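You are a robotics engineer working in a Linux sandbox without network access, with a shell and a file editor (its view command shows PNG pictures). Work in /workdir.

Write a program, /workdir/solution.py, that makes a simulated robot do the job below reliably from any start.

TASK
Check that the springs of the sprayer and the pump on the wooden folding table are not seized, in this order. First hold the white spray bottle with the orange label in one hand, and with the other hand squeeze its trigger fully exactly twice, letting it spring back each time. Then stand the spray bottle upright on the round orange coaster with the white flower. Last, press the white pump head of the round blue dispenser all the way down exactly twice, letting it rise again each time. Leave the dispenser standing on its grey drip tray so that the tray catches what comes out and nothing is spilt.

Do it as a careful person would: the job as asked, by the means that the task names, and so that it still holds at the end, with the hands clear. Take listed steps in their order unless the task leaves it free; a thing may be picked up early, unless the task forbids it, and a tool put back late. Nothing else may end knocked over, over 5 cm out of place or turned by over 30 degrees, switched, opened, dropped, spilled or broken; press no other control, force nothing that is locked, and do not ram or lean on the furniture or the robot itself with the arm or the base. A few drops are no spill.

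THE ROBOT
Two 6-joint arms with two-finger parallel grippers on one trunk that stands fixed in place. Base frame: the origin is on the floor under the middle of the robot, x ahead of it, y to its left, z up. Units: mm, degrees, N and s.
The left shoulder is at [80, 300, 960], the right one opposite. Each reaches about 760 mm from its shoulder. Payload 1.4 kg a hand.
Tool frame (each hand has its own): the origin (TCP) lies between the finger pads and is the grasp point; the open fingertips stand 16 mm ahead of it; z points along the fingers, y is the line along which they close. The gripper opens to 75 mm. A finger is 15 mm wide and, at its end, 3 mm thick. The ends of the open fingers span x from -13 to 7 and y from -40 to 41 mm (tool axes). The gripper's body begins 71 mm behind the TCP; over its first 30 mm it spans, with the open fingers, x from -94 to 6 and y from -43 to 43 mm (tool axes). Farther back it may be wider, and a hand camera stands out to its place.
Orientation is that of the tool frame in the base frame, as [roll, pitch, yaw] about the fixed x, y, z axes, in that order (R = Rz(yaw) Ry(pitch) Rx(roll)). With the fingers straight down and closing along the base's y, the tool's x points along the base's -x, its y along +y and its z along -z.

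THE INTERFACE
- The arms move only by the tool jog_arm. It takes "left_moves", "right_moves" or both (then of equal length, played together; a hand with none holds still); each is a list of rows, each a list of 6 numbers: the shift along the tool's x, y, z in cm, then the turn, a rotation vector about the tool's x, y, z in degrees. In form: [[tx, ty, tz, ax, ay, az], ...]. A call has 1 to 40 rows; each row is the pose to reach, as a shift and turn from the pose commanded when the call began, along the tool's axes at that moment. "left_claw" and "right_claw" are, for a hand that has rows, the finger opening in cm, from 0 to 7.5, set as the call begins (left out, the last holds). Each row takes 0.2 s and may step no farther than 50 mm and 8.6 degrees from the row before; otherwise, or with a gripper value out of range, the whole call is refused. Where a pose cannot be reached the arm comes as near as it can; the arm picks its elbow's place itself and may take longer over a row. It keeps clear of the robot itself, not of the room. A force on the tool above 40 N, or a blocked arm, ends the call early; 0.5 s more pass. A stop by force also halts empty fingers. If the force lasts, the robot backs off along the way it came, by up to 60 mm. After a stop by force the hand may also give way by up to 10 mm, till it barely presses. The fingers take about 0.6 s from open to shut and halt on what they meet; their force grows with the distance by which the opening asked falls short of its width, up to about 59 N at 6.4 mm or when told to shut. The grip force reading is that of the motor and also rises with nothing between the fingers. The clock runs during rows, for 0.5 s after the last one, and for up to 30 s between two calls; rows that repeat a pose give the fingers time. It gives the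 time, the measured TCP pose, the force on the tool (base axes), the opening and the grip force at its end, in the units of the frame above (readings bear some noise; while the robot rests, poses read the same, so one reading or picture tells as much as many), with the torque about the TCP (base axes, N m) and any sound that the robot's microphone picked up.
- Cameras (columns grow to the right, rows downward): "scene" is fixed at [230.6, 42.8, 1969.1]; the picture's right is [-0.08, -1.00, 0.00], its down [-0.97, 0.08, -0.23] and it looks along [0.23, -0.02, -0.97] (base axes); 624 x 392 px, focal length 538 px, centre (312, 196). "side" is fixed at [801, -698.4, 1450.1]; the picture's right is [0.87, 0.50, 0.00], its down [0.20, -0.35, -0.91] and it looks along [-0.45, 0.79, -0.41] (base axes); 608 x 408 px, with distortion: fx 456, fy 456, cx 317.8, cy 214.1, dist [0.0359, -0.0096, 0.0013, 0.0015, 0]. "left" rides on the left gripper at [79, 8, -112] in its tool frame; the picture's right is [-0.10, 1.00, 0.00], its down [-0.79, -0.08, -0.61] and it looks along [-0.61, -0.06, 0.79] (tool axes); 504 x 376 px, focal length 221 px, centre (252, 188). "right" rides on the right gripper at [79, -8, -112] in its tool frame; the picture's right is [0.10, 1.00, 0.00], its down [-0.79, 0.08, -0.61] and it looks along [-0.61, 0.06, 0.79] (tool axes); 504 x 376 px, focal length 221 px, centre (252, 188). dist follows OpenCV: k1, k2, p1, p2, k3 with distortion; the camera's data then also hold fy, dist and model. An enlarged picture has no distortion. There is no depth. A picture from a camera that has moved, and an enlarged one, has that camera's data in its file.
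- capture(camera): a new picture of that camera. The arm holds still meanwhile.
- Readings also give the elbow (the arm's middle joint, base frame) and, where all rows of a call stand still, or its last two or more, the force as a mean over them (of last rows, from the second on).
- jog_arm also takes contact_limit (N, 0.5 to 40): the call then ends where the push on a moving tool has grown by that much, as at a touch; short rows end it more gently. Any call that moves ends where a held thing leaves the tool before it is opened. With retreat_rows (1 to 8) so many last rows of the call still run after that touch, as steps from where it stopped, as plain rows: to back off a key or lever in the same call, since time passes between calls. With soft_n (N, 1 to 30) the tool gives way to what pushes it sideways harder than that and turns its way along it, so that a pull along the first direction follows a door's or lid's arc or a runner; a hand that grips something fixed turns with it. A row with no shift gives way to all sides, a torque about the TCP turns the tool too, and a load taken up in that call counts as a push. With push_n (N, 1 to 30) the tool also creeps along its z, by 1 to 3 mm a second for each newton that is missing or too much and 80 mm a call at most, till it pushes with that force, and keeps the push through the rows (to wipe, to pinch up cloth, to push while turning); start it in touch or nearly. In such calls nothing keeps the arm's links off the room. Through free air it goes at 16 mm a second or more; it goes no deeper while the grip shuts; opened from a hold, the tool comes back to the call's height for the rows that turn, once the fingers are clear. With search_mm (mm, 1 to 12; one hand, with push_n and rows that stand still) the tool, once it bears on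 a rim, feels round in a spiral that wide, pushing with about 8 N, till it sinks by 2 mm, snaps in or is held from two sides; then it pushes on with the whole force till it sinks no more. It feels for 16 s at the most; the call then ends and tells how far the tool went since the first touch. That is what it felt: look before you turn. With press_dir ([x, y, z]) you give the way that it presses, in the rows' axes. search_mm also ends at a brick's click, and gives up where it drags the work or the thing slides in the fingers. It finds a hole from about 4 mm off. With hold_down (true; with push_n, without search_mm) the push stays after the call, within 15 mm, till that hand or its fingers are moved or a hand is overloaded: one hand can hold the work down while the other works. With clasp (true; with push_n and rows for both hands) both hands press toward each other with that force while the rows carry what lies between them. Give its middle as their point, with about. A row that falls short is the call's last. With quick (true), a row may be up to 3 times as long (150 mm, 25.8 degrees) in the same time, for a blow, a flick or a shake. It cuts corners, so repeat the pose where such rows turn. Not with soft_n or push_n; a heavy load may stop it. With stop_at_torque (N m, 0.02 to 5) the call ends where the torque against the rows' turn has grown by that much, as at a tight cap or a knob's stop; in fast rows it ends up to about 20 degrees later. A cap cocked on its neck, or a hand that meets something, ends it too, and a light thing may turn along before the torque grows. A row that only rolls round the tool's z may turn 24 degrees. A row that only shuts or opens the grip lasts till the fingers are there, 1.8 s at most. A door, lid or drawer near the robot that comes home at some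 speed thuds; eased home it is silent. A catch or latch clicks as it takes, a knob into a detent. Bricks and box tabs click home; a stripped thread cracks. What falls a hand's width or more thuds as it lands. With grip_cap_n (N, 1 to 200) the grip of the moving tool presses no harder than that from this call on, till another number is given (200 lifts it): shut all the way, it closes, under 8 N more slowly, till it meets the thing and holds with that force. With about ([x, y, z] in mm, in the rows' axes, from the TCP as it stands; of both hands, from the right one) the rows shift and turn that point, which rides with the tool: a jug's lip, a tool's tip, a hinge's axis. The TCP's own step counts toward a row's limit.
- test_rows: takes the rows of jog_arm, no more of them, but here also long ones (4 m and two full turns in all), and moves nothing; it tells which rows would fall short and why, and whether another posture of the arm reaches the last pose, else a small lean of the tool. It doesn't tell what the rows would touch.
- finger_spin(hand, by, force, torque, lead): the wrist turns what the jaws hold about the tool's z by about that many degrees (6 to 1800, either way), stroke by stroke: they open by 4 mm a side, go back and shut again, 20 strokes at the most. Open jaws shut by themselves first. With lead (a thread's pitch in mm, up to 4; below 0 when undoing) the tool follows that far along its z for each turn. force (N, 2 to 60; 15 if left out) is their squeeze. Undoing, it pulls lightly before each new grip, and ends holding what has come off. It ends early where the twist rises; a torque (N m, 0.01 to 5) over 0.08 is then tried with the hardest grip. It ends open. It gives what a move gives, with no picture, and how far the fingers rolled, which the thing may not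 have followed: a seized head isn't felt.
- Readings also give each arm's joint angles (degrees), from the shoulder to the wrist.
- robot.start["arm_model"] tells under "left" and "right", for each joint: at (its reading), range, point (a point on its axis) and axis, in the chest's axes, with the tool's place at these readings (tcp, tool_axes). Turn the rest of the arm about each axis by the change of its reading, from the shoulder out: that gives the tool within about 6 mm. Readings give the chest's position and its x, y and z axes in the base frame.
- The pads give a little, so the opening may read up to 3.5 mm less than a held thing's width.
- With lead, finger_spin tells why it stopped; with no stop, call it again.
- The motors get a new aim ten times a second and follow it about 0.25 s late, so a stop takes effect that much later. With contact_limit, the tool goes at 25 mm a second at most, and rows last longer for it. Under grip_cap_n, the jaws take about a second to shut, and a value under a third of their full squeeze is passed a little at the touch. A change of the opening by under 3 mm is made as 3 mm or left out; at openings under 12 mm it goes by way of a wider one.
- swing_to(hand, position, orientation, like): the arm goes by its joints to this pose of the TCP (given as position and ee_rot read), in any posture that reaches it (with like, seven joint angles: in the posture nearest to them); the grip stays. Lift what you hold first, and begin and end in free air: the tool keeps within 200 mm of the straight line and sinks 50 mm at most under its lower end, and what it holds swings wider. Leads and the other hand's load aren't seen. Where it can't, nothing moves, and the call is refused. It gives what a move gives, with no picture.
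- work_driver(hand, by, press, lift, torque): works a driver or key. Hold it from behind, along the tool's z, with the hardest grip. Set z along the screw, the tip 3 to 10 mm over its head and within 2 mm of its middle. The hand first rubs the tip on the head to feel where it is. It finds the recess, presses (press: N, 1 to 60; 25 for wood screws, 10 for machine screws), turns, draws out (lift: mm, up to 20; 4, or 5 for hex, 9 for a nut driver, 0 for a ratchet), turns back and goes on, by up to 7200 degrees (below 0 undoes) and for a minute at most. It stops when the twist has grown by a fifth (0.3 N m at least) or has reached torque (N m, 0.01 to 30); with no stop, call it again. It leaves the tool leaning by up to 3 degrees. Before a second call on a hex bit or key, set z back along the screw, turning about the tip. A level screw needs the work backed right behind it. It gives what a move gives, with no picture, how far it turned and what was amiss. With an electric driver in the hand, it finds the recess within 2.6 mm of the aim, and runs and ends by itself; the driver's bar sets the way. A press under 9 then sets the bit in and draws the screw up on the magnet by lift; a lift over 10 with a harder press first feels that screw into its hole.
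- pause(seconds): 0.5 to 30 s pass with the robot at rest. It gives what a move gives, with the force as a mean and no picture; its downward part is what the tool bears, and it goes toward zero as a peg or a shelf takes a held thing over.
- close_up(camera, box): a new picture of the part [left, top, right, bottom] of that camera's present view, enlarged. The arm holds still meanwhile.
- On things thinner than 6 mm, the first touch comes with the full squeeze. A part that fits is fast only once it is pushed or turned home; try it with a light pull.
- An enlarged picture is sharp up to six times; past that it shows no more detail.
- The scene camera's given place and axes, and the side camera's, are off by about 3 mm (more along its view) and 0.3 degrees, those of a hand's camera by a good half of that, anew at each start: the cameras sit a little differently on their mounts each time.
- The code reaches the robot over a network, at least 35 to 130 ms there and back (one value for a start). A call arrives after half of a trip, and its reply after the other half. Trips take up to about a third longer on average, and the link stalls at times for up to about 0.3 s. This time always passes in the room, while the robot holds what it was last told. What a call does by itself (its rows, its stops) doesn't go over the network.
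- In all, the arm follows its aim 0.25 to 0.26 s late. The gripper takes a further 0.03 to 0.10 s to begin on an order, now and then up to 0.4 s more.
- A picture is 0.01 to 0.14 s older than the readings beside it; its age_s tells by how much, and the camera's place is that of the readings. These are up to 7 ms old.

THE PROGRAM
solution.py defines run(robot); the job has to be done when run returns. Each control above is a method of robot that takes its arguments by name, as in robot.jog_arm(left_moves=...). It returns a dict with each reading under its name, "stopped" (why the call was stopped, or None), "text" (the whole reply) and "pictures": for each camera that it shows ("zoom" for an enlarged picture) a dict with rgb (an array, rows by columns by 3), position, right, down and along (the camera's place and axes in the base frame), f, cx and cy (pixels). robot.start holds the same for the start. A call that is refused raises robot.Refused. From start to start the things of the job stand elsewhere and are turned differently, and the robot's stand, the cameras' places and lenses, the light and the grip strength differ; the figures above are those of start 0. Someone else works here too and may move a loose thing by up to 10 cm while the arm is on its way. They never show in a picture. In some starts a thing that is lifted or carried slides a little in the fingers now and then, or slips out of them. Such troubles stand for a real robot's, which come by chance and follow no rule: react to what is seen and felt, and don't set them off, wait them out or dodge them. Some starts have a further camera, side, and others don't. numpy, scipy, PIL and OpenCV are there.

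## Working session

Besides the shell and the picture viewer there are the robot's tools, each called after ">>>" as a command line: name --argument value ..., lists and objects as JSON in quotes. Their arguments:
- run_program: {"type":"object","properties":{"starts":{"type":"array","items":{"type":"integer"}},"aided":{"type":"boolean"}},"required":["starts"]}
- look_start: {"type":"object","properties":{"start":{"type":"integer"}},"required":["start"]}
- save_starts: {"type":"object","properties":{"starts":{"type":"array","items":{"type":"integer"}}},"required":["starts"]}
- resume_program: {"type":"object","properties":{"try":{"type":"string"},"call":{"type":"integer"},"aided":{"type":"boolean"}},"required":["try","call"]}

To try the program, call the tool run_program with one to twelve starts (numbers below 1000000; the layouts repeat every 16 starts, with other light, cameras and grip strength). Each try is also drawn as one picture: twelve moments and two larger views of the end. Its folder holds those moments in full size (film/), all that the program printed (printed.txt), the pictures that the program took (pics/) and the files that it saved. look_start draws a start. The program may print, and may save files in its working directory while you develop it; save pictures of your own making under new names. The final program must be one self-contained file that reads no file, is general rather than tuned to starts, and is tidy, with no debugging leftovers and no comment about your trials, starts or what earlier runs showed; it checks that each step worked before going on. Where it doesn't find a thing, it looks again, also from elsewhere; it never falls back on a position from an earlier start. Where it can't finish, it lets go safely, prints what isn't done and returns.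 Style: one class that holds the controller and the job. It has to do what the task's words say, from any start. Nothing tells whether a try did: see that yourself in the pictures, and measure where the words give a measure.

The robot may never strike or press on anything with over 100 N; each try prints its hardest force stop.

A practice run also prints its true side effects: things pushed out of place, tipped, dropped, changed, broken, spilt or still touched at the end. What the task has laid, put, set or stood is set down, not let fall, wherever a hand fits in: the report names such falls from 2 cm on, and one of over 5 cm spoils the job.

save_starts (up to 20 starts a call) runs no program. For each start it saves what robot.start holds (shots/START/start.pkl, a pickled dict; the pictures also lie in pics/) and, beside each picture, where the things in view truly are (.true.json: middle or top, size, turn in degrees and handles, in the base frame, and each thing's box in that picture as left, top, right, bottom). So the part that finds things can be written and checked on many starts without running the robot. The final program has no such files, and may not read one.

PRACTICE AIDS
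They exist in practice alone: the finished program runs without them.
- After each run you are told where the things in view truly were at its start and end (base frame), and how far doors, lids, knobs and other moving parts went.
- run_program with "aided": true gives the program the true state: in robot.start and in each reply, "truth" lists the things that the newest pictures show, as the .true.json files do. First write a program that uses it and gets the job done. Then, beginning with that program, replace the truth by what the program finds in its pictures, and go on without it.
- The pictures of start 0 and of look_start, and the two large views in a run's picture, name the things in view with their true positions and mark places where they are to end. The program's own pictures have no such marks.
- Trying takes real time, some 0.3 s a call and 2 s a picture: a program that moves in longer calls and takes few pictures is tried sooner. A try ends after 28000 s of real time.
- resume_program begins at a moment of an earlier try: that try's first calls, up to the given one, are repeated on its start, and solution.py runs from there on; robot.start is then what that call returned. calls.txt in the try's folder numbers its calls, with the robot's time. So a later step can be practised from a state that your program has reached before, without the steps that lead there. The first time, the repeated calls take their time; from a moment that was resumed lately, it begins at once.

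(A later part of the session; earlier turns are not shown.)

```bash
cd /workdir && python sm.py 030 && cat src/b_job.py
```

```text
030_start1008 t 216.3 trig 20.0 -0.0 20.0 -0.0 w 53.0 53.0 | pull -0.8 -1.3 -1.0 | pump 18.0 -0.0 18.0 -0.0 dep 17.1 17.2 | off 4 4 tilt 2
      low: 
      in: [[-2, 1, 0], [-1, -2, -2]] nudge [(7.25, [-10.21, -0.23])] maxdrift 0.32 disp 570.0, 222.0, 980.0, -1.0, 0 tray 570.0, 187.0
030_start2001 t 307.9 trig 20.0 -0.0 20.0 -0.0 w 53.1 53.1 | pull 0.3 1.1 0.7 | pump 18.0 -0.0 18.0 -0.0 dep 18.6 19.1 | off -2 0 tilt 0
      !!! Trying again: the right arm was stopped: stopped in row 1 (right hand): the held thing left the tool; the commanded pose is now the measured one.
      !!! Trying again: the bottle has slid far down in the fingers.
      low: 
      in: [[-2, 0, 0], [-3, 1, 0]] nudge [(6.75, [-7.76, -0.06])] maxdrift 0.17 disp 620.0, 173.0, 980.0, -2.0, 0 tray 620.0, 142.0
030_start3010 t 198.3 trig 20.0 -0.0 20.0 -0.0 w 51.4 52.8 | pull -0.9 -0.8 0.4 | pump 18.0 -0.0 18.0 -0.0 dep 20.4 20.5 | off 1 1 tilt 0
      low: 
      in: [[7, 1, 0], [-1, 3, -1]] nudge [(6.75, [-10.41, -0.16])] maxdrift 0.25 disp 670.0, 134.0, 980.0, -1.0, 0 tray 670.0, 99.0,
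030_start4003 t 203.8 trig 20.0 -0.0 20.0 -0.0 w 51.8 52.6 | pull -1.1 -0.9 -1.5 | pump 18.0 -0.0 18.0 -0.0 dep 17.7 18.3 | off 5 -8 tilt 0
      low: 
      in: [[0, -1, 0], [-2, 2, -1]] nudge [(5.75, [-8.28, 0.15])] maxdrift 0.18 disp 620.0, 148.0, 980.0, -1.0, 0 tray 620.0, 115.0
030_start5012 t 227.6 trig 20.0 -0.0 20.0 -0.0 w 53.3 52.9 | pull -1.0 -0.5 -0.9 | pump 18.0 -0.0 18.0 -0.0 dep 15.4 15.4 15.6 15.7 | off 11 0 tilt 0
      low: measure#22=0
      in: [[-4, 1, 0], [0, 4, -2]] nudge [(7.25, [-7.77, -0.36])] maxdrift 0.39 disp 620.0, 234.0, 980.0, -1.0, 0 tray 620.0, 203.0
030_start6005 t 179.3 trig  w  | pull  | pump  dep  | off -123 -446 tilt 91
      !!! Trying again: the bottle has slid far down in the fingers.
      !!! Trying again: the bottle is not to be seen.
      !!! Trying again: the bottle is not to be seen.
      !!! Trying again: the bottle is not to be seen.
      !!! Trying again: the bottle cannot be reached.
      !!! Trying again: the bottle cannot be reached.
      !!! Trying again: the bottle cannot be reached.
      !!! Trying again: the bottle cannot be reached.
      !!! Trying again: the bottle cannot be reached.
      !!! Trying again: the bottle cannot be reached.
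      !!! Trying again: the bottle cannot be reached.
      !!! Trying again: the bottle cannot be reached.
      !!! Not done: squeezing the trigger twice, standing the bottle on the coaster, pressing the pump twice
      low: measure#10=0.2 measure#11=0.15 measure#13=0.16 measure#14=0.15 measure#16=0.26 measure#17=0.19 measure#18=0.15 measure#20=0.23 measure#21=0.17 measure#23=0.32 measure#24=0.18 measure#27=0.19 measure#28=0.14 measure#30=0.25 measure#31=0.15 measure#33=0.19 measure#34=0.15 measure#36=0.22 measure#37=0.17 measure#39=0.32 measure#40=0.23 measure#42=0.51 measure#43=0.52 measure#45=0.19 measure#46=0.15 measure#48=0.17 measure#49=0.17 measure#51=0.18 measure#52=0.14 measure#54=0.22 measure#55=0.17 measure#57=0.33 measure#58=0.2 measure#61=0.19 measure#62=0.14 measure#64=0.14 measure#65=0.17 measure#67=0.19 measure#68=0.14 measure#70=0.16 measure#71=0.23 measure#73=0.37 measure#74=0.21 measure#76=0.49 measure#80=0 measure#81=0 measure#83=0.17 measure#84=0.16 measure#86=0 measure#87=0 measure#89=0.15 measure#90=0.2 measure#92=0.58 measure#95=0 measure#96=0 measure#98=0.16 measure#99=0.15 measure#101=0 measure#102=0 measure#104=0.2 measure#105=0.17 measure#107=0.56 measure#110=0 measure#111=0 measure#113=0.22 measure#114=0.16 measure#116=0 measure#117=0 measure#119=0.23 measure#120=0.18 measure#122=0.57 measure#125=0 measure#126=0 measure#128=0.17 measure#129=0.17 measure#131=0 measure#132=0 measure#134=0.24 measure#135=0.16 measure#137=0.59 measure#140=0 measure#141=0 measure#143=0.18 measure#144=0.16 measure#146=0 measure#147=0 measure#149=0.15 measure#150=0.23 measure#152=0.57 measure#155=0 measure#156=0 measure#158=0.15 measure#159=0.16 measure#161=0 measure#162=0 measure#164=0.22 measure#165=0.17 measure#167=0.53 measure#168=0.36 measure#170=0.46 measure#171=0.59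 measure#174=0 measure#175=0 measure#177=0.17 measure#178=0.15 measure#180=0 measure#181=0 measure#183=0.16 measure#184=0.21
      in: [] nudge [] maxdrift 0 disp 559.0, 200.0, 980.0, 0.0, 0 tray 559.0, 175.0
030_start7014 t 294.9 trig 20.0 -0.0 20.0 -0.0 w 49.6 49.0 | pull 0.8 -0.4 0.2 -0.6 | pump 18.0 -0.0 18.0 -0.0 dep 18.0 17.3 | off 3 2 tilt 0
      !!! Trying again: the right hand does not see what it is going to.
      !!! Trying again: the bottle has slid far down in the fingers.
      low: sight#26=0.17
      in: [[3, 1, 0], [7, -2, -37], [3, -2, -2]] nudge [(5.75, [-11.69, 0.13])] maxdrift 0.13 disp 563.0, 162.0, 980.0, 0.0, 0 tray 563.0, 125.0
030_start8007 t 190.4 trig 20.0 -0.0 20.0 -0.0 w 52.1 52.5 | pull -0.9 -1.2 -0.7 | pump 18.0 -0.0 18.0 -0.0 dep 17.7 17.5 | off 1 0 tilt 0
      low: 
      in: [[5, 1, -1], [2, 0, -3]] nudge [(5.75, [-9.77, -0.17])] maxdrift 0.18 disp 537.0, 210.0, 980.0, -1.0, 0 tray 537.0, 175.0


# ---------------------------------------------------------------- the robot and the job

# Boxes (low corner, high corner) that hold an open hand, in its tool frame.
HAND = np.array([((-20, -46, -5), (7, 46, 16)), ((-52, -60, -40), (7, 60, -5)),
                 ((-94, -72, -100), (7, 72, -40)), ((-94, -46, -270), (7, 46, -100)),
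                 ((0, -32, -145), (104, 32, -95))], float)
FINGERTIP = np.array([7.0, 0.0, 14.0])
STIFFNESS = np.radians([80, 80, 80, 10, 10, 10])  # N m for a degree of each joint
FRICTION = np.array([0.25, 0.75, 0.5, 0.45, 0.3, 0.3])  # degrees by which a joint usually trails
MOST_LAG = 196.0  # an arm that is farther from its command counts as blocked
LEAST_ELBOW = 22.0  # nearer to full stretch the arm is hard to steer
EASY_JOINTS = np.array([0.0, 40.0, 90.0, -20.0, 90.0, 0.0])
NO_ERROR = np.zeros(9)  # of an arm's six joints, then of its place
HOME = {"left": (np.array([340.0, 340.0, 1120.0]), pointing(0, 20)),
        "right": (np.array([340.0, -340.0, 1120.0]), pointing(0, 20))}
LOOKOUT = {"left": (np.array([340.0, 440.0, 1090.0]), pointing(-25, 50)),
           "right": (np.array([340.0, -440.0, 1090.0]), pointing(25, 50))}
OPEN = 7.5
CARRY = 24.0  # height at which the bottle travels, so that it stays upright if it slips
STEPS = 12  # steps of the job that may be begun, repeated ones included


class Job:
    """The controller of both arms and the steps of the job."""

    def __init__(self, robot):
        self.robot = robot
        self.state = robot.start
        self.cameras = {name: developed(picture) for name, picture in robot.start["pictures"].items()}
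        self.arms = {hand: self.arm_model(hand) for hand in HOME}
        self.joints = {hand: self.read_joints(hand) for hand in HOME}
        self.command = dict(self.joints)
        self.friction = {hand: FRICTION for hand in HOME}
        self.trail = {hand: np.zeros(6) for hand in HOME}  # what friction now takes of the command
        self.error = {hand: NO_ERROR for hand in HOME}
        self.astray = set()  # the hands whose command is known only roughly
        self.things = {}
        self.load = None  # the bottle's pose in the right hand
        self.opening = OPEN  # that frees the right hand from the bottle
        self.squeezes = 0
        self.presses = 0
        self.eased = False  # whether the spout has been brought clear of the tray's rim

    # ------------------------------------------------------------ kinematics

    def arm_model(self, hand):
        given = self.state["arm_model"][hand]
        chest = np.array(self.state["chest position"], float), np.array(self.state["chest axes"], float).T
        real = np.linalg.norm(given["axis"], axis=1) > 0.5
        tool = np.array(given["tcp"], float), Rotation.from_matrix(np.transpose(given["tool_axes"])).as_matrix()
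        limits = np.array(given["range"], float)[real]
        limits[2, 0] = LEAST_ELBOW
        return dict(real=real, at=np.array(given["at"])[real], range=limits,
                    points=placed(chest, given["point"])[real], tool=chain(chest, tool),
                    axes=unit(np.array(given["axis"])[real] @ chest[1].T))

    def forward(self, hand, joints):
        """The tool's pose, and its turn and shift for a degree of each joint."""
        arm = self.arms[hand]
        link, points, axes = (np.zeros(3), np.eye(3)), [], []
        for point, axis, rotation in zip(arm["points"], arm["axes"],
                                         turn(arm["axes"] * (joints - arm["at"])[:, None])):
            points.append(placed(link, point))
            axes.append(link[1] @ axis)
            link = chain(link, (point - rotation @ point, rotation))
        tool = chain(link, arm["tool"])
        return tool, np.c_[axes, np.radians(np.cross(axes, tool[0] - points))].T

    def inverse(self, hand, pose, joints, margin=0.5, error=NO_ERROR):
        """Joint readings for a pose, and by how much they miss it."""
        low, high = self.arms[hand]["range"].T + np.outer((margin, -margin), (1, 1, 2.5, 1, 1, 1))
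        weights = np.array([3.5, 3.5, 3.5, 1, 1, 1])
        for _ in range(30):
            tool, slopes = self.forward(hand, joints + error[:6])
            miss = weights * np.r_[turn_of(pose[1] @ tool[1].T), pose[0] - error[6:] - tool[0]]
            if np.linalg.norm(miss) < 0.05:
                break
            slopes = weights[:, None] * slopes
            step = np.linalg.solve(slopes.T @ slopes + 0.01 * np.eye(6), slopes.T @ miss)
            joints = np.clip(joints + step / max(1, abs(step).max() / 20), low, high)
        return joints, np.linalg.norm(miss)

    def give(self, hand, joints, way=UP):
        """How far the command has to lead the soft joints for a newton this way at the fingertips."""
        tool, slopes = self.forward(hand, joints)
        levers = (np.degrees(slopes[3:].T) + np.cross(slopes[:3].T, tool[1] @ FINGERTIP)) @ way
        return levers / 1000 / STIFFNESS

    def borne(self, hand):
        """The weight that the hand bears; below zero, how hard it presses down."""
        give = self.give(hand, self.joints[hand])
        return (self.command[hand] - self.joints[hand] - self.trail[hand]) @ give / (give @ give)

    def reading(self, hand):
        return (np.array(self.state[hand + "_position"], float),
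                Rotation.from_euler("xyz", self.state[hand + "_ee_rot"], degrees=True).as_matrix())

    def read_joints(self, hand):
        joints = np.array(self.state[hand + "_joint angles"])[self.arms[hand]["real"]]
        return self.inverse(hand, self.reading(hand), joints, -7)[0]

    def pose(self, hand):
        """Where the hand truly is, by its readings and the errors that its camera has shown."""
        error = self.error[hand]
        return shifted(self.forward(hand, self.joints[hand] + error[:6])[0], error[6:])

    def heading(self, hand):
        return heading_of(self.pose(hand)[1][:, 2])

    def width(self, hand):
        return self.state[hand + "_gripper_width"]

    # ------------------------------------------------------------ motion

    def jog(self, hand, commands, claw=None, **options):
        """Takes one arm's command through these joint angles; tells why it was stopped, if it was."""
        start = invert(self.forward(hand, self.command[hand])[0])
        poses = [chain(start, self.forward(hand, joints)[0]) for joints in commands]
        options[hand + "_moves"] = [np.r_[shift / 10, turn_of(rotation)].tolist() for shift, rotation in poses]
        if claw is not None:
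            options[hand + "_claw"] = claw
        self.state = self.robot.jog_arm(**options)
        before, self.joints = self.joints, {side: self.read_joints(side) for side in HOME}
        self.command[hand] = commands[-1]
        if self.state["stopped"]:  # a stop sets the commands of both arms to where they are
            self.command = {**before, hand: self.joints[hand]}
            self.trail, self.astray = {side: np.zeros(6) for side in HOME}, set(HOME)
        return self.state["stopped"]

    def glide(self, hand, pose, speed, force):
        """One straight move to a true pose, leading the joints by their friction and their load."""
        joints, start = self.joints[hand], self.pose(hand)
        before = self.borne(hand)
        after = before if force is None else force
        distance, angle = gap(start, pose)
        count = int(max(distance / speed, 6 * angle / speed, 12 * abs(after - before) / speed)) + 1
        path, gives = [joints], [self.give(hand, joints) * before]
        for part in np.arange(1, count + 1) / count:
            goal, miss = self.inverse(hand, between(start, pose, part), path[-1], error=self.error[hand])
            if miss > 20:
                raise RuntimeError(f"the {hand} hand cannot reach where it has to go")
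            path.append(goal)
            gives.append(self.give(hand, path[-1]) * (before + part * (after - before)))
        way = np.sign(path[-1] - joints) * (abs(path[-1] - joints) > 0.1)
        self.trail[hand] = np.where(way, way * self.friction[hand], self.command[hand] - joints - gives[0])
        commands = np.vstack([self.command[hand], np.add(path, gives)[1:] + self.trail[hand]])
        commands[:, 2] = np.maximum(commands[:, 2], LEAST_ELBOW - 3)
        rows = []
        for a, b in zip(commands, commands[1:]):
            distance, angle = gap(self.forward(hand, a)[0], self.forward(hand, b)[0])
            rows += list(np.linspace(a, b, int(max(distance / 46, angle / 8)) + 2)[1:])
        for first in range(0, len(rows), 40):
            if self.jog(hand, rows[first:first + 40]):
                raise RuntimeError(f"the {hand} arm was stopped: {self.state['stopped']}")
        rest = self.command[hand] - self.joints[hand] - self.give(hand, self.joints[hand]) * self.borne(hand)
        learnt = np.clip(way * rest, 0.3 * FRICTION, 2.2 * FRICTION)
        self.friction[hand] = self.friction[hand] + 0.7 * abs(way) * (learnt - self.friction[hand])
        self.trail[hand] = np.where(way, way * self.friction[hand], self.trail[hand])

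    def move(self, hand, pose, within=None, speed=30.0, force=None):
        """Moves to a true pose, bearing a force if one is given, and corrects till it is within so many mm."""
        self.glide(hand, pose, speed, force)
        for _ in range(3 if within else 0):
            if gap(self.pose(hand), pose)[0] < within:
                break
            self.glide(hand, pose, speed, None)

    def creep(self, hand, start, goal):
        """Follows a straight line in short steps, each of which makes good the error of the last."""
        count = int(gap(start, goal)[0] / 11) + 1
        for part in np.arange(1, count + 1) / count:
            self.glide(hand, between(start, goal, part), 5, None)

    def fingers(self, hand, opening, aside=np.zeros(3), **options):
        """Sets the opening while the hand goes along by a little; gives the width that the fingers reach."""
< truncated lines 220-484 >
...    fits.append(fit(self.corrected("right", picture), BOTTLE, guess, ways, True))
            if fits[-1][1] > 0.72:
                break
        pose, met, _ = max(fits, key=lambda found: found[1])
        if met < 0.5 or self.width("right") < 20:
            raise RuntimeError("the bottle is not in the right hand as it was")
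        self.things["bottle"], self.load = pose, chain(invert(self.pose("right")), pose)
        if invert(self.load)[0][2] > 78:
            raise RuntimeError("the bottle has slid far down in the fingers")
        return picture

    def lift(self):
        """Brings the bottle upright to the height at which it travels."""
        pose = self.upright(np.r_[self.held()[0][:2], TABLE + CARRY], self.heading("right"))
        self.carry(pose, force=max(7, self.borne("right")))
        if self.held()[0][2] < pose[0][2] - 5:
            self.carry(pose)

    def bring(self, goal):
        """Carries the bottle in short stretches; if it has slid down, which eases the arm, lifts it again."""
        start = self.held()
        count = int(gap(start, goal)[0] / 45) + 1
        for part in np.arange(1, count + 1) / count:
            place, rotation = between(start, goal, part)
            self.carry((np.r_[place[:2], goal[0][2]], rotation))
            if self.held()[0][2] > goal[0][2] + 11:
                self.look_in_hand()
                self.lift()

    def grasp(self, lane, opening, low, high):
        """Takes the bottle at the end of a lane, where it is between low and high thick, and lifts it."""
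        pose, self.opening = self.things["bottle"], opening
        self.fingers("right", opening)
        self.travel("right", lane[0])
        self.confirm("bottle")
        self.sight("right", BOTTLE, pose, wide=True)
        self.move("right", lane[1], speed=15)
        self.sight("right", BOTTLE, pose)
        self.enter("right", BOTTLE, pose, lane)
        if not low < self.fingers("right", 0, grip_cap_n=50) < high:
            raise RuntimeError("the right hand missed the bottle")
        self.load = chain(invert(self.pose("right")), pose)
        self.lift()

    def set_down(self, pose):
        """Lowers the bottle, hands its weight over and lets go."""
        self.carry(pose, speed=8)
        weight = self.borne("right")
        for part in (0.65, 0.3, 0):
            self.carry((np.r_[pose[0][:2], self.held()[0][2]], pose[1]), force=part * weight)
        self.things["bottle"], self.load = (np.r_[self.held()[0][:2], pose[0][2]], pose[1]), None
        self.fingers("right", self.opening)

    def park(self):
        """Stands the bottle down where it is, but never half on the coaster."""
        place, coaster = np.r_[self.held()[0][:2], TABLE], self.things["coaster"][0]
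        if self.borne("right") < 6:  # the table bears part of it, so it has slid down
            self.load = chain(invert(self.pose("right")), (place, self.held()[1]))
        if np.linalg.norm(place - coaster) < 90:
            self.lift()
            place = coaster + 5 * UP
            self.carry(self.upright(place + CARRY * UP, self.heading("right")))
        self.set_down(self.upright(place, self.heading("right")))

    def turn_bottle(self, lane):
        """Takes the bottle by its neck and stands it so that its body can be gripped."""
        pose, heading = self.things["bottle"], heading_of(lane[0][1][:, 2])
        self.grasp(lane, 5.0, 20, 38)
        goals = [(abs(angle) + 6 * rank, place, angle)
                 for rank, place in enumerate(self.places()) for angle in range(-90, 91, 10)]
        for _, place, angle in sorted(goals, key=lambda goal: goal[0]):
            goal = place, turn(angle * UP) @ pose[1]
            if self.can_lift(self.neck_lane(goal, heading + angle), 9, 20) and self.body_lane(goal, 13, 35):
                self.carry(shifted(goal, CARRY * UP))
                self.set_down(goal)
                return
        raise RuntimeError("there is no place to turn the bottle in")

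    def present_bottle(self):
        """Holds the bottle where the left hand can get at its trigger; gives that hand's heading."""
        for place in self.places():
            for heading in (55, 45, 65, 35, 75, 25):
                pose = self.upright(place + CARRY * UP, heading)
                if (self.room("right", [chain(pose, invert(self.load))], margin=8) > 25
                        and self.room("left", self.trigger_lane(pose, heading - 90), margin=10) > 35):
                    self.bring(pose)
                    self.look_in_hand()
                    if gap(self.held(), pose)[0] > 7:
                        self.carry(pose, 7)
                    return heading - 90
        raise RuntimeError("there is no place where both hands reach the bottle")

    def trigger_pull(self, pose):
        """By how many degrees the left camera sees the trigger pulled."""
        picture = self.sight("left", BOTTLE_BODY, pose)
        picture["covers"].append((BOTTLE_BODY, pose))
        pivot = chain(pose, (TRIGGER_PIVOT, np.eye(3)))
        halfway = chain(pivot, chain((np.zeros(3), turn([0, -10, 0])), (-TRIGGER_PIVOT, np.eye(3))))
        return 10 - 10 * fit(picture, TRIGGER, halfway, freedom((0, 10, 0), (0, 0, 0), halfway, pivot), True)[2][0]

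    def squeeze(self, pose):
        """Pinches the trigger against the collar, with the hand following it halfway, and lets it go."""
        follow = 5 * pose[1][:, 0]
        width = self.fingers("left", 0, follow, grip_cap_n=42)
        self.fingers("left", OPEN, -follow)
        if not 36 < width < 56:
            raise RuntimeError("the trigger was not pulled all the way")
        self.squeezes += 1

    def round_trigger(self, heading):
        """Whether the left camera sees the trigger and the collar between the fingers."""
        try:
            self.sight("left", BOTTLE_BODY, self.held())
        except RuntimeError:
            return False
        off = placed(invert(self.trigger_lane(self.held(), heading)[-1]), self.pose("left")[0])
        self.note(0, off)
        return (abs(off) < (8, 6, 7)).all()

    def work_trigger(self):
        heading = self.present_bottle()
        self.look_in_hand()
        if self.knuckle() > 192:
            raise RuntimeError("the right hand holds the bottle too high up")
        lane = self.trigger_lane(self.held(), heading)
        self.fingers("left", OPEN)
        self.travel("left", lane[0])
        self.sight("left", BOTTLE, self.held(), wide=True)
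        self.move("left", lane[1], speed=15)
        self.sight("left", BOTTLE, self.held())
        self.creep("left", lane[1], lane[2])
        for _ in range(6):
            self.look_in_hand()
            pose = self.held()
            lane = self.trigger_lane(pose, heading)
            if self.trigger_pull(pose) > 6:
                raise RuntimeError("the trigger has not sprung back")
            if self.squeezes == 2:
                self.move("left", lane[0], speed=15)
                self.travel("left", HOME["left"])
                return
            if self.knuckle() > 194:
                break
            self.move("left", lane[2], 2, speed=5)
            self.creep("left", lane[2], lane[3])
            if self.round_trigger(heading):
                self.squeeze(pose)
            self.creep("left", lane[3], lane[2])
        raise RuntimeError("the left fingers do not get round the trigger")

    def stand_bottle(self):
        self.lift()
        coaster = self.things["coaster"] = self.locate("coaster") or self.things["coaster"]
        start = np.r_[self.held()[0][:2], TABLE + CARRY], self.held()[1]
        goal = self.upright(coaster[0] + 5 * UP, heading_of(coaster[0] - self.arms["right"]["points"][0]))
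        self.bring(shifted(goal, CARRY * UP))
        picture = self.look_in_hand()
        try:
            self.sight("right", COASTER, coaster, True, picture, [(BOTTLE, self.held()), (BOTTLE, goal)])
        except RuntimeError:
            self.bring(start)
            raise
        self.carry(shifted(goal, 12 * UP), 5)
        self.set_down(goal)

    def on_coaster(self):
        return np.linalg.norm((self.things["bottle"][0] - self.things["coaster"][0])[:2]) < 20

    def work_bottle(self):
        pose = self.things["bottle"]
        heading = min((wrap(heading_of(pose[1][:, 1]) + side) for side in (0, 180)), key=lambda a: abs(a - 20))
        lane, neck = self.body_lane(pose, 7, 20), self.neck_lane(pose, heading)
        if lane is None and self.can_lift(neck, 2, 10):
            self.turn_bottle(neck)
            return
        lane = lane or self.body_lane(pose, 0.5, 3)
        if lane is None:
            raise RuntimeError("the bottle cannot be reached")
        self.grasp(lane, OPEN, 48, 64)
        self.look_in_hand()
        if self.squeezes < 2:
            self.work_trigger()
        self.stand_bottle()

    # ------------------------------------------------------------ the pump

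    def slide_dispenser(self, pose):
        """Nudges the dispenser a little harder each time, and watches that it slides straight along the rims."""
        camera, seen = next(((name, found) for name in ("scene", "side") if name in self.cameras
                             for found in [self.measure("dispenser", pose, name)] if found), (None, None))
        if seen is None:
            raise RuntimeError("the dispenser is hidden")
        start, command = invert(seen), self.command["left"]
        lead = self.give("left", self.joints["left"], -pose[1][:, 0])
        self.eased = True
        self.jog("left", np.linspace(command, command + 2 * lead, 4)[1:])
        for force in np.arange(4, 11, 0.25):
            self.jog("left", command + np.outer((force, force - 2), lead))
            seen = self.measure("dispenser", seen, camera)
            self.note(force, seen and placed(start, seen[0]))
            if seen is None or (abs(placed(start, seen[0])[:2]) > (7.5, 0.4)).any():
                break
        self.jog("left", np.linspace(self.command["left"], command, 6)[1:])

    def ease_back(self):
        """The spout ends above the tray's rim: slides the dispenser a little back so that it is over the tray."""
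        pose = self.things["dispenser"]
        lane = self.foot_lane(pose)
        if lane is None:
            self.eased = True
            return
        self.error["left"] = np.r_[self.error["left"][:6], 0, 0, 0]
        self.fingers("left", 0)
        self.travel("left", lane[0])
        self.confirm("dispenser")
        self.sight("left", DISPENSER_ON_TRAY, pose, wide=True)
        self.move("left", lane[1], speed=15)
        self.sight("left", DISPENSER_ON_TRAY, pose)
        self.enter("left", DISPENSER_ON_TRAY, pose, lane)
        self.creep("left", lane[2], shifted(lane[2], -8 * pose[1][:, 0]))
        self.slide_dispenser(pose)
        self.creep("left", shifted(lane[2], 3 * UP), lane[1])
        self.move("left", lane[0])

    def head_is_up(self, pose):
        picture = self.sight("left", DISPENSER, pose)
        up, down = (fit(picture, PUMP_HEAD, shifted(pose, -depth * UP), freedom((0, 0, 1.5), (1, 1, 1)))[1]
                    for depth in (0, PUMP_STROKE))
        return up > min(0.6, down)

    def pump_depth(self, pose):
        """How far below the top of the risen head the left camera sees the fingertips."""
        unloaded = self.error["left"]
        self.sight("left", DISPENSER_BODY, pose, wide=True)
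        height = placed(self.pose("left"), FINGERTIP)[2]
        self.error["left"] = unloaded
        return pose[0][2] + PUMP_TOP - height

    def press(self, pose, above):
        """Presses the head down, sees that it is at the bottom and lets it rise."""
        bottom = shifted(above, -36 * UP)
        most = min(26, self.strength(self.joints["left"]))
        self.relax("left")
        self.move("left", shifted(above, -13 * UP), speed=4, force=0)
        self.presses += 1
        try:
            self.move("left", bottom, speed=30, force=-min(19.5, most))
            depth = self.pump_depth(pose)
            if depth < PUMP_STROKE - 2:
                self.move("left", bottom, force=-most)
                depth = self.pump_depth(pose)
        finally:
            self.move("left", shifted(above, 5 * UP), force=0)
        if not PUMP_STROKE - 6 < depth < PUMP_STROKE + 10:
            self.presses -= 1
            raise RuntimeError("the pump head has not gone all the way down")

    def work_pump(self):
        pose = self.things["dispenser"]
        self.error["left"] = np.r_[self.error["left"][:6], 0, 0, 0]
        lane = self.pump_lane(pose)
        self.fingers("left", 0)
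        self.travel("left", lane[0])
        self.confirm("dispenser")
        self.sight("left", DISPENSER, pose, wide=True)
        while True:
            self.move("left", lane[1], speed=15)
            if not self.head_is_up(pose):
                raise RuntimeError("the pump head has not risen")
            if self.presses == 2:
                break
            self.enter("left", DISPENSER, pose, lane)
            self.press(pose, lane[2])
        self.move("left", lane[0])

    # ------------------------------------------------------------ the whole job

    def clear_hands(self):
        """Stands down what is still held and takes both hands home."""
        for hand in HOME:
            if hand == "right" and self.load is not None and self.width(hand) > 20:
                self.park()
            if gap(self.pose(hand), HOME[hand])[0] > 40:
                if hand == "right" and self.width(hand) < 10 * self.opening - 5:
                    self.load = None
                    self.fingers(hand, self.opening)
                self.withdraw(hand)

    def undone(self):
        parts = {"squeezing the trigger twice": self.squeezes == 2,
                 "standing the bottle on the coaster": len(self.things) == len(THINGS) and self.on_coaster(),
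                 "pressing the pump twice": self.presses == 2}
        return [part for part, done in parts.items() if not done]

    def run(self):
        for hand in HOME:
            self.move(hand, shifted(self.pose(hand), (-10, 0, 110)), speed=40)
            self.move(hand, HOME[hand], speed=45)
        for _ in range(STEPS):
            try:
                self.clear_hands()
                for name in THINGS:
                    self.find(name)
                if self.squeezes < 2 or not self.on_coaster():
                    self.work_bottle()
                elif not self.eased:
                    self.ease_back()
                elif self.presses < 2:
                    self.work_pump()
                else:
                    print("The job is done.")
                    return
            except (RuntimeError, self.robot.Refused) as trouble:
                print(f"Trying again: {trouble}.")
        self.clear_hands()
        print("Not done:", ", ".join(self.undone()) or "the last check")


def run(robot):
    Job(robot).run()
```

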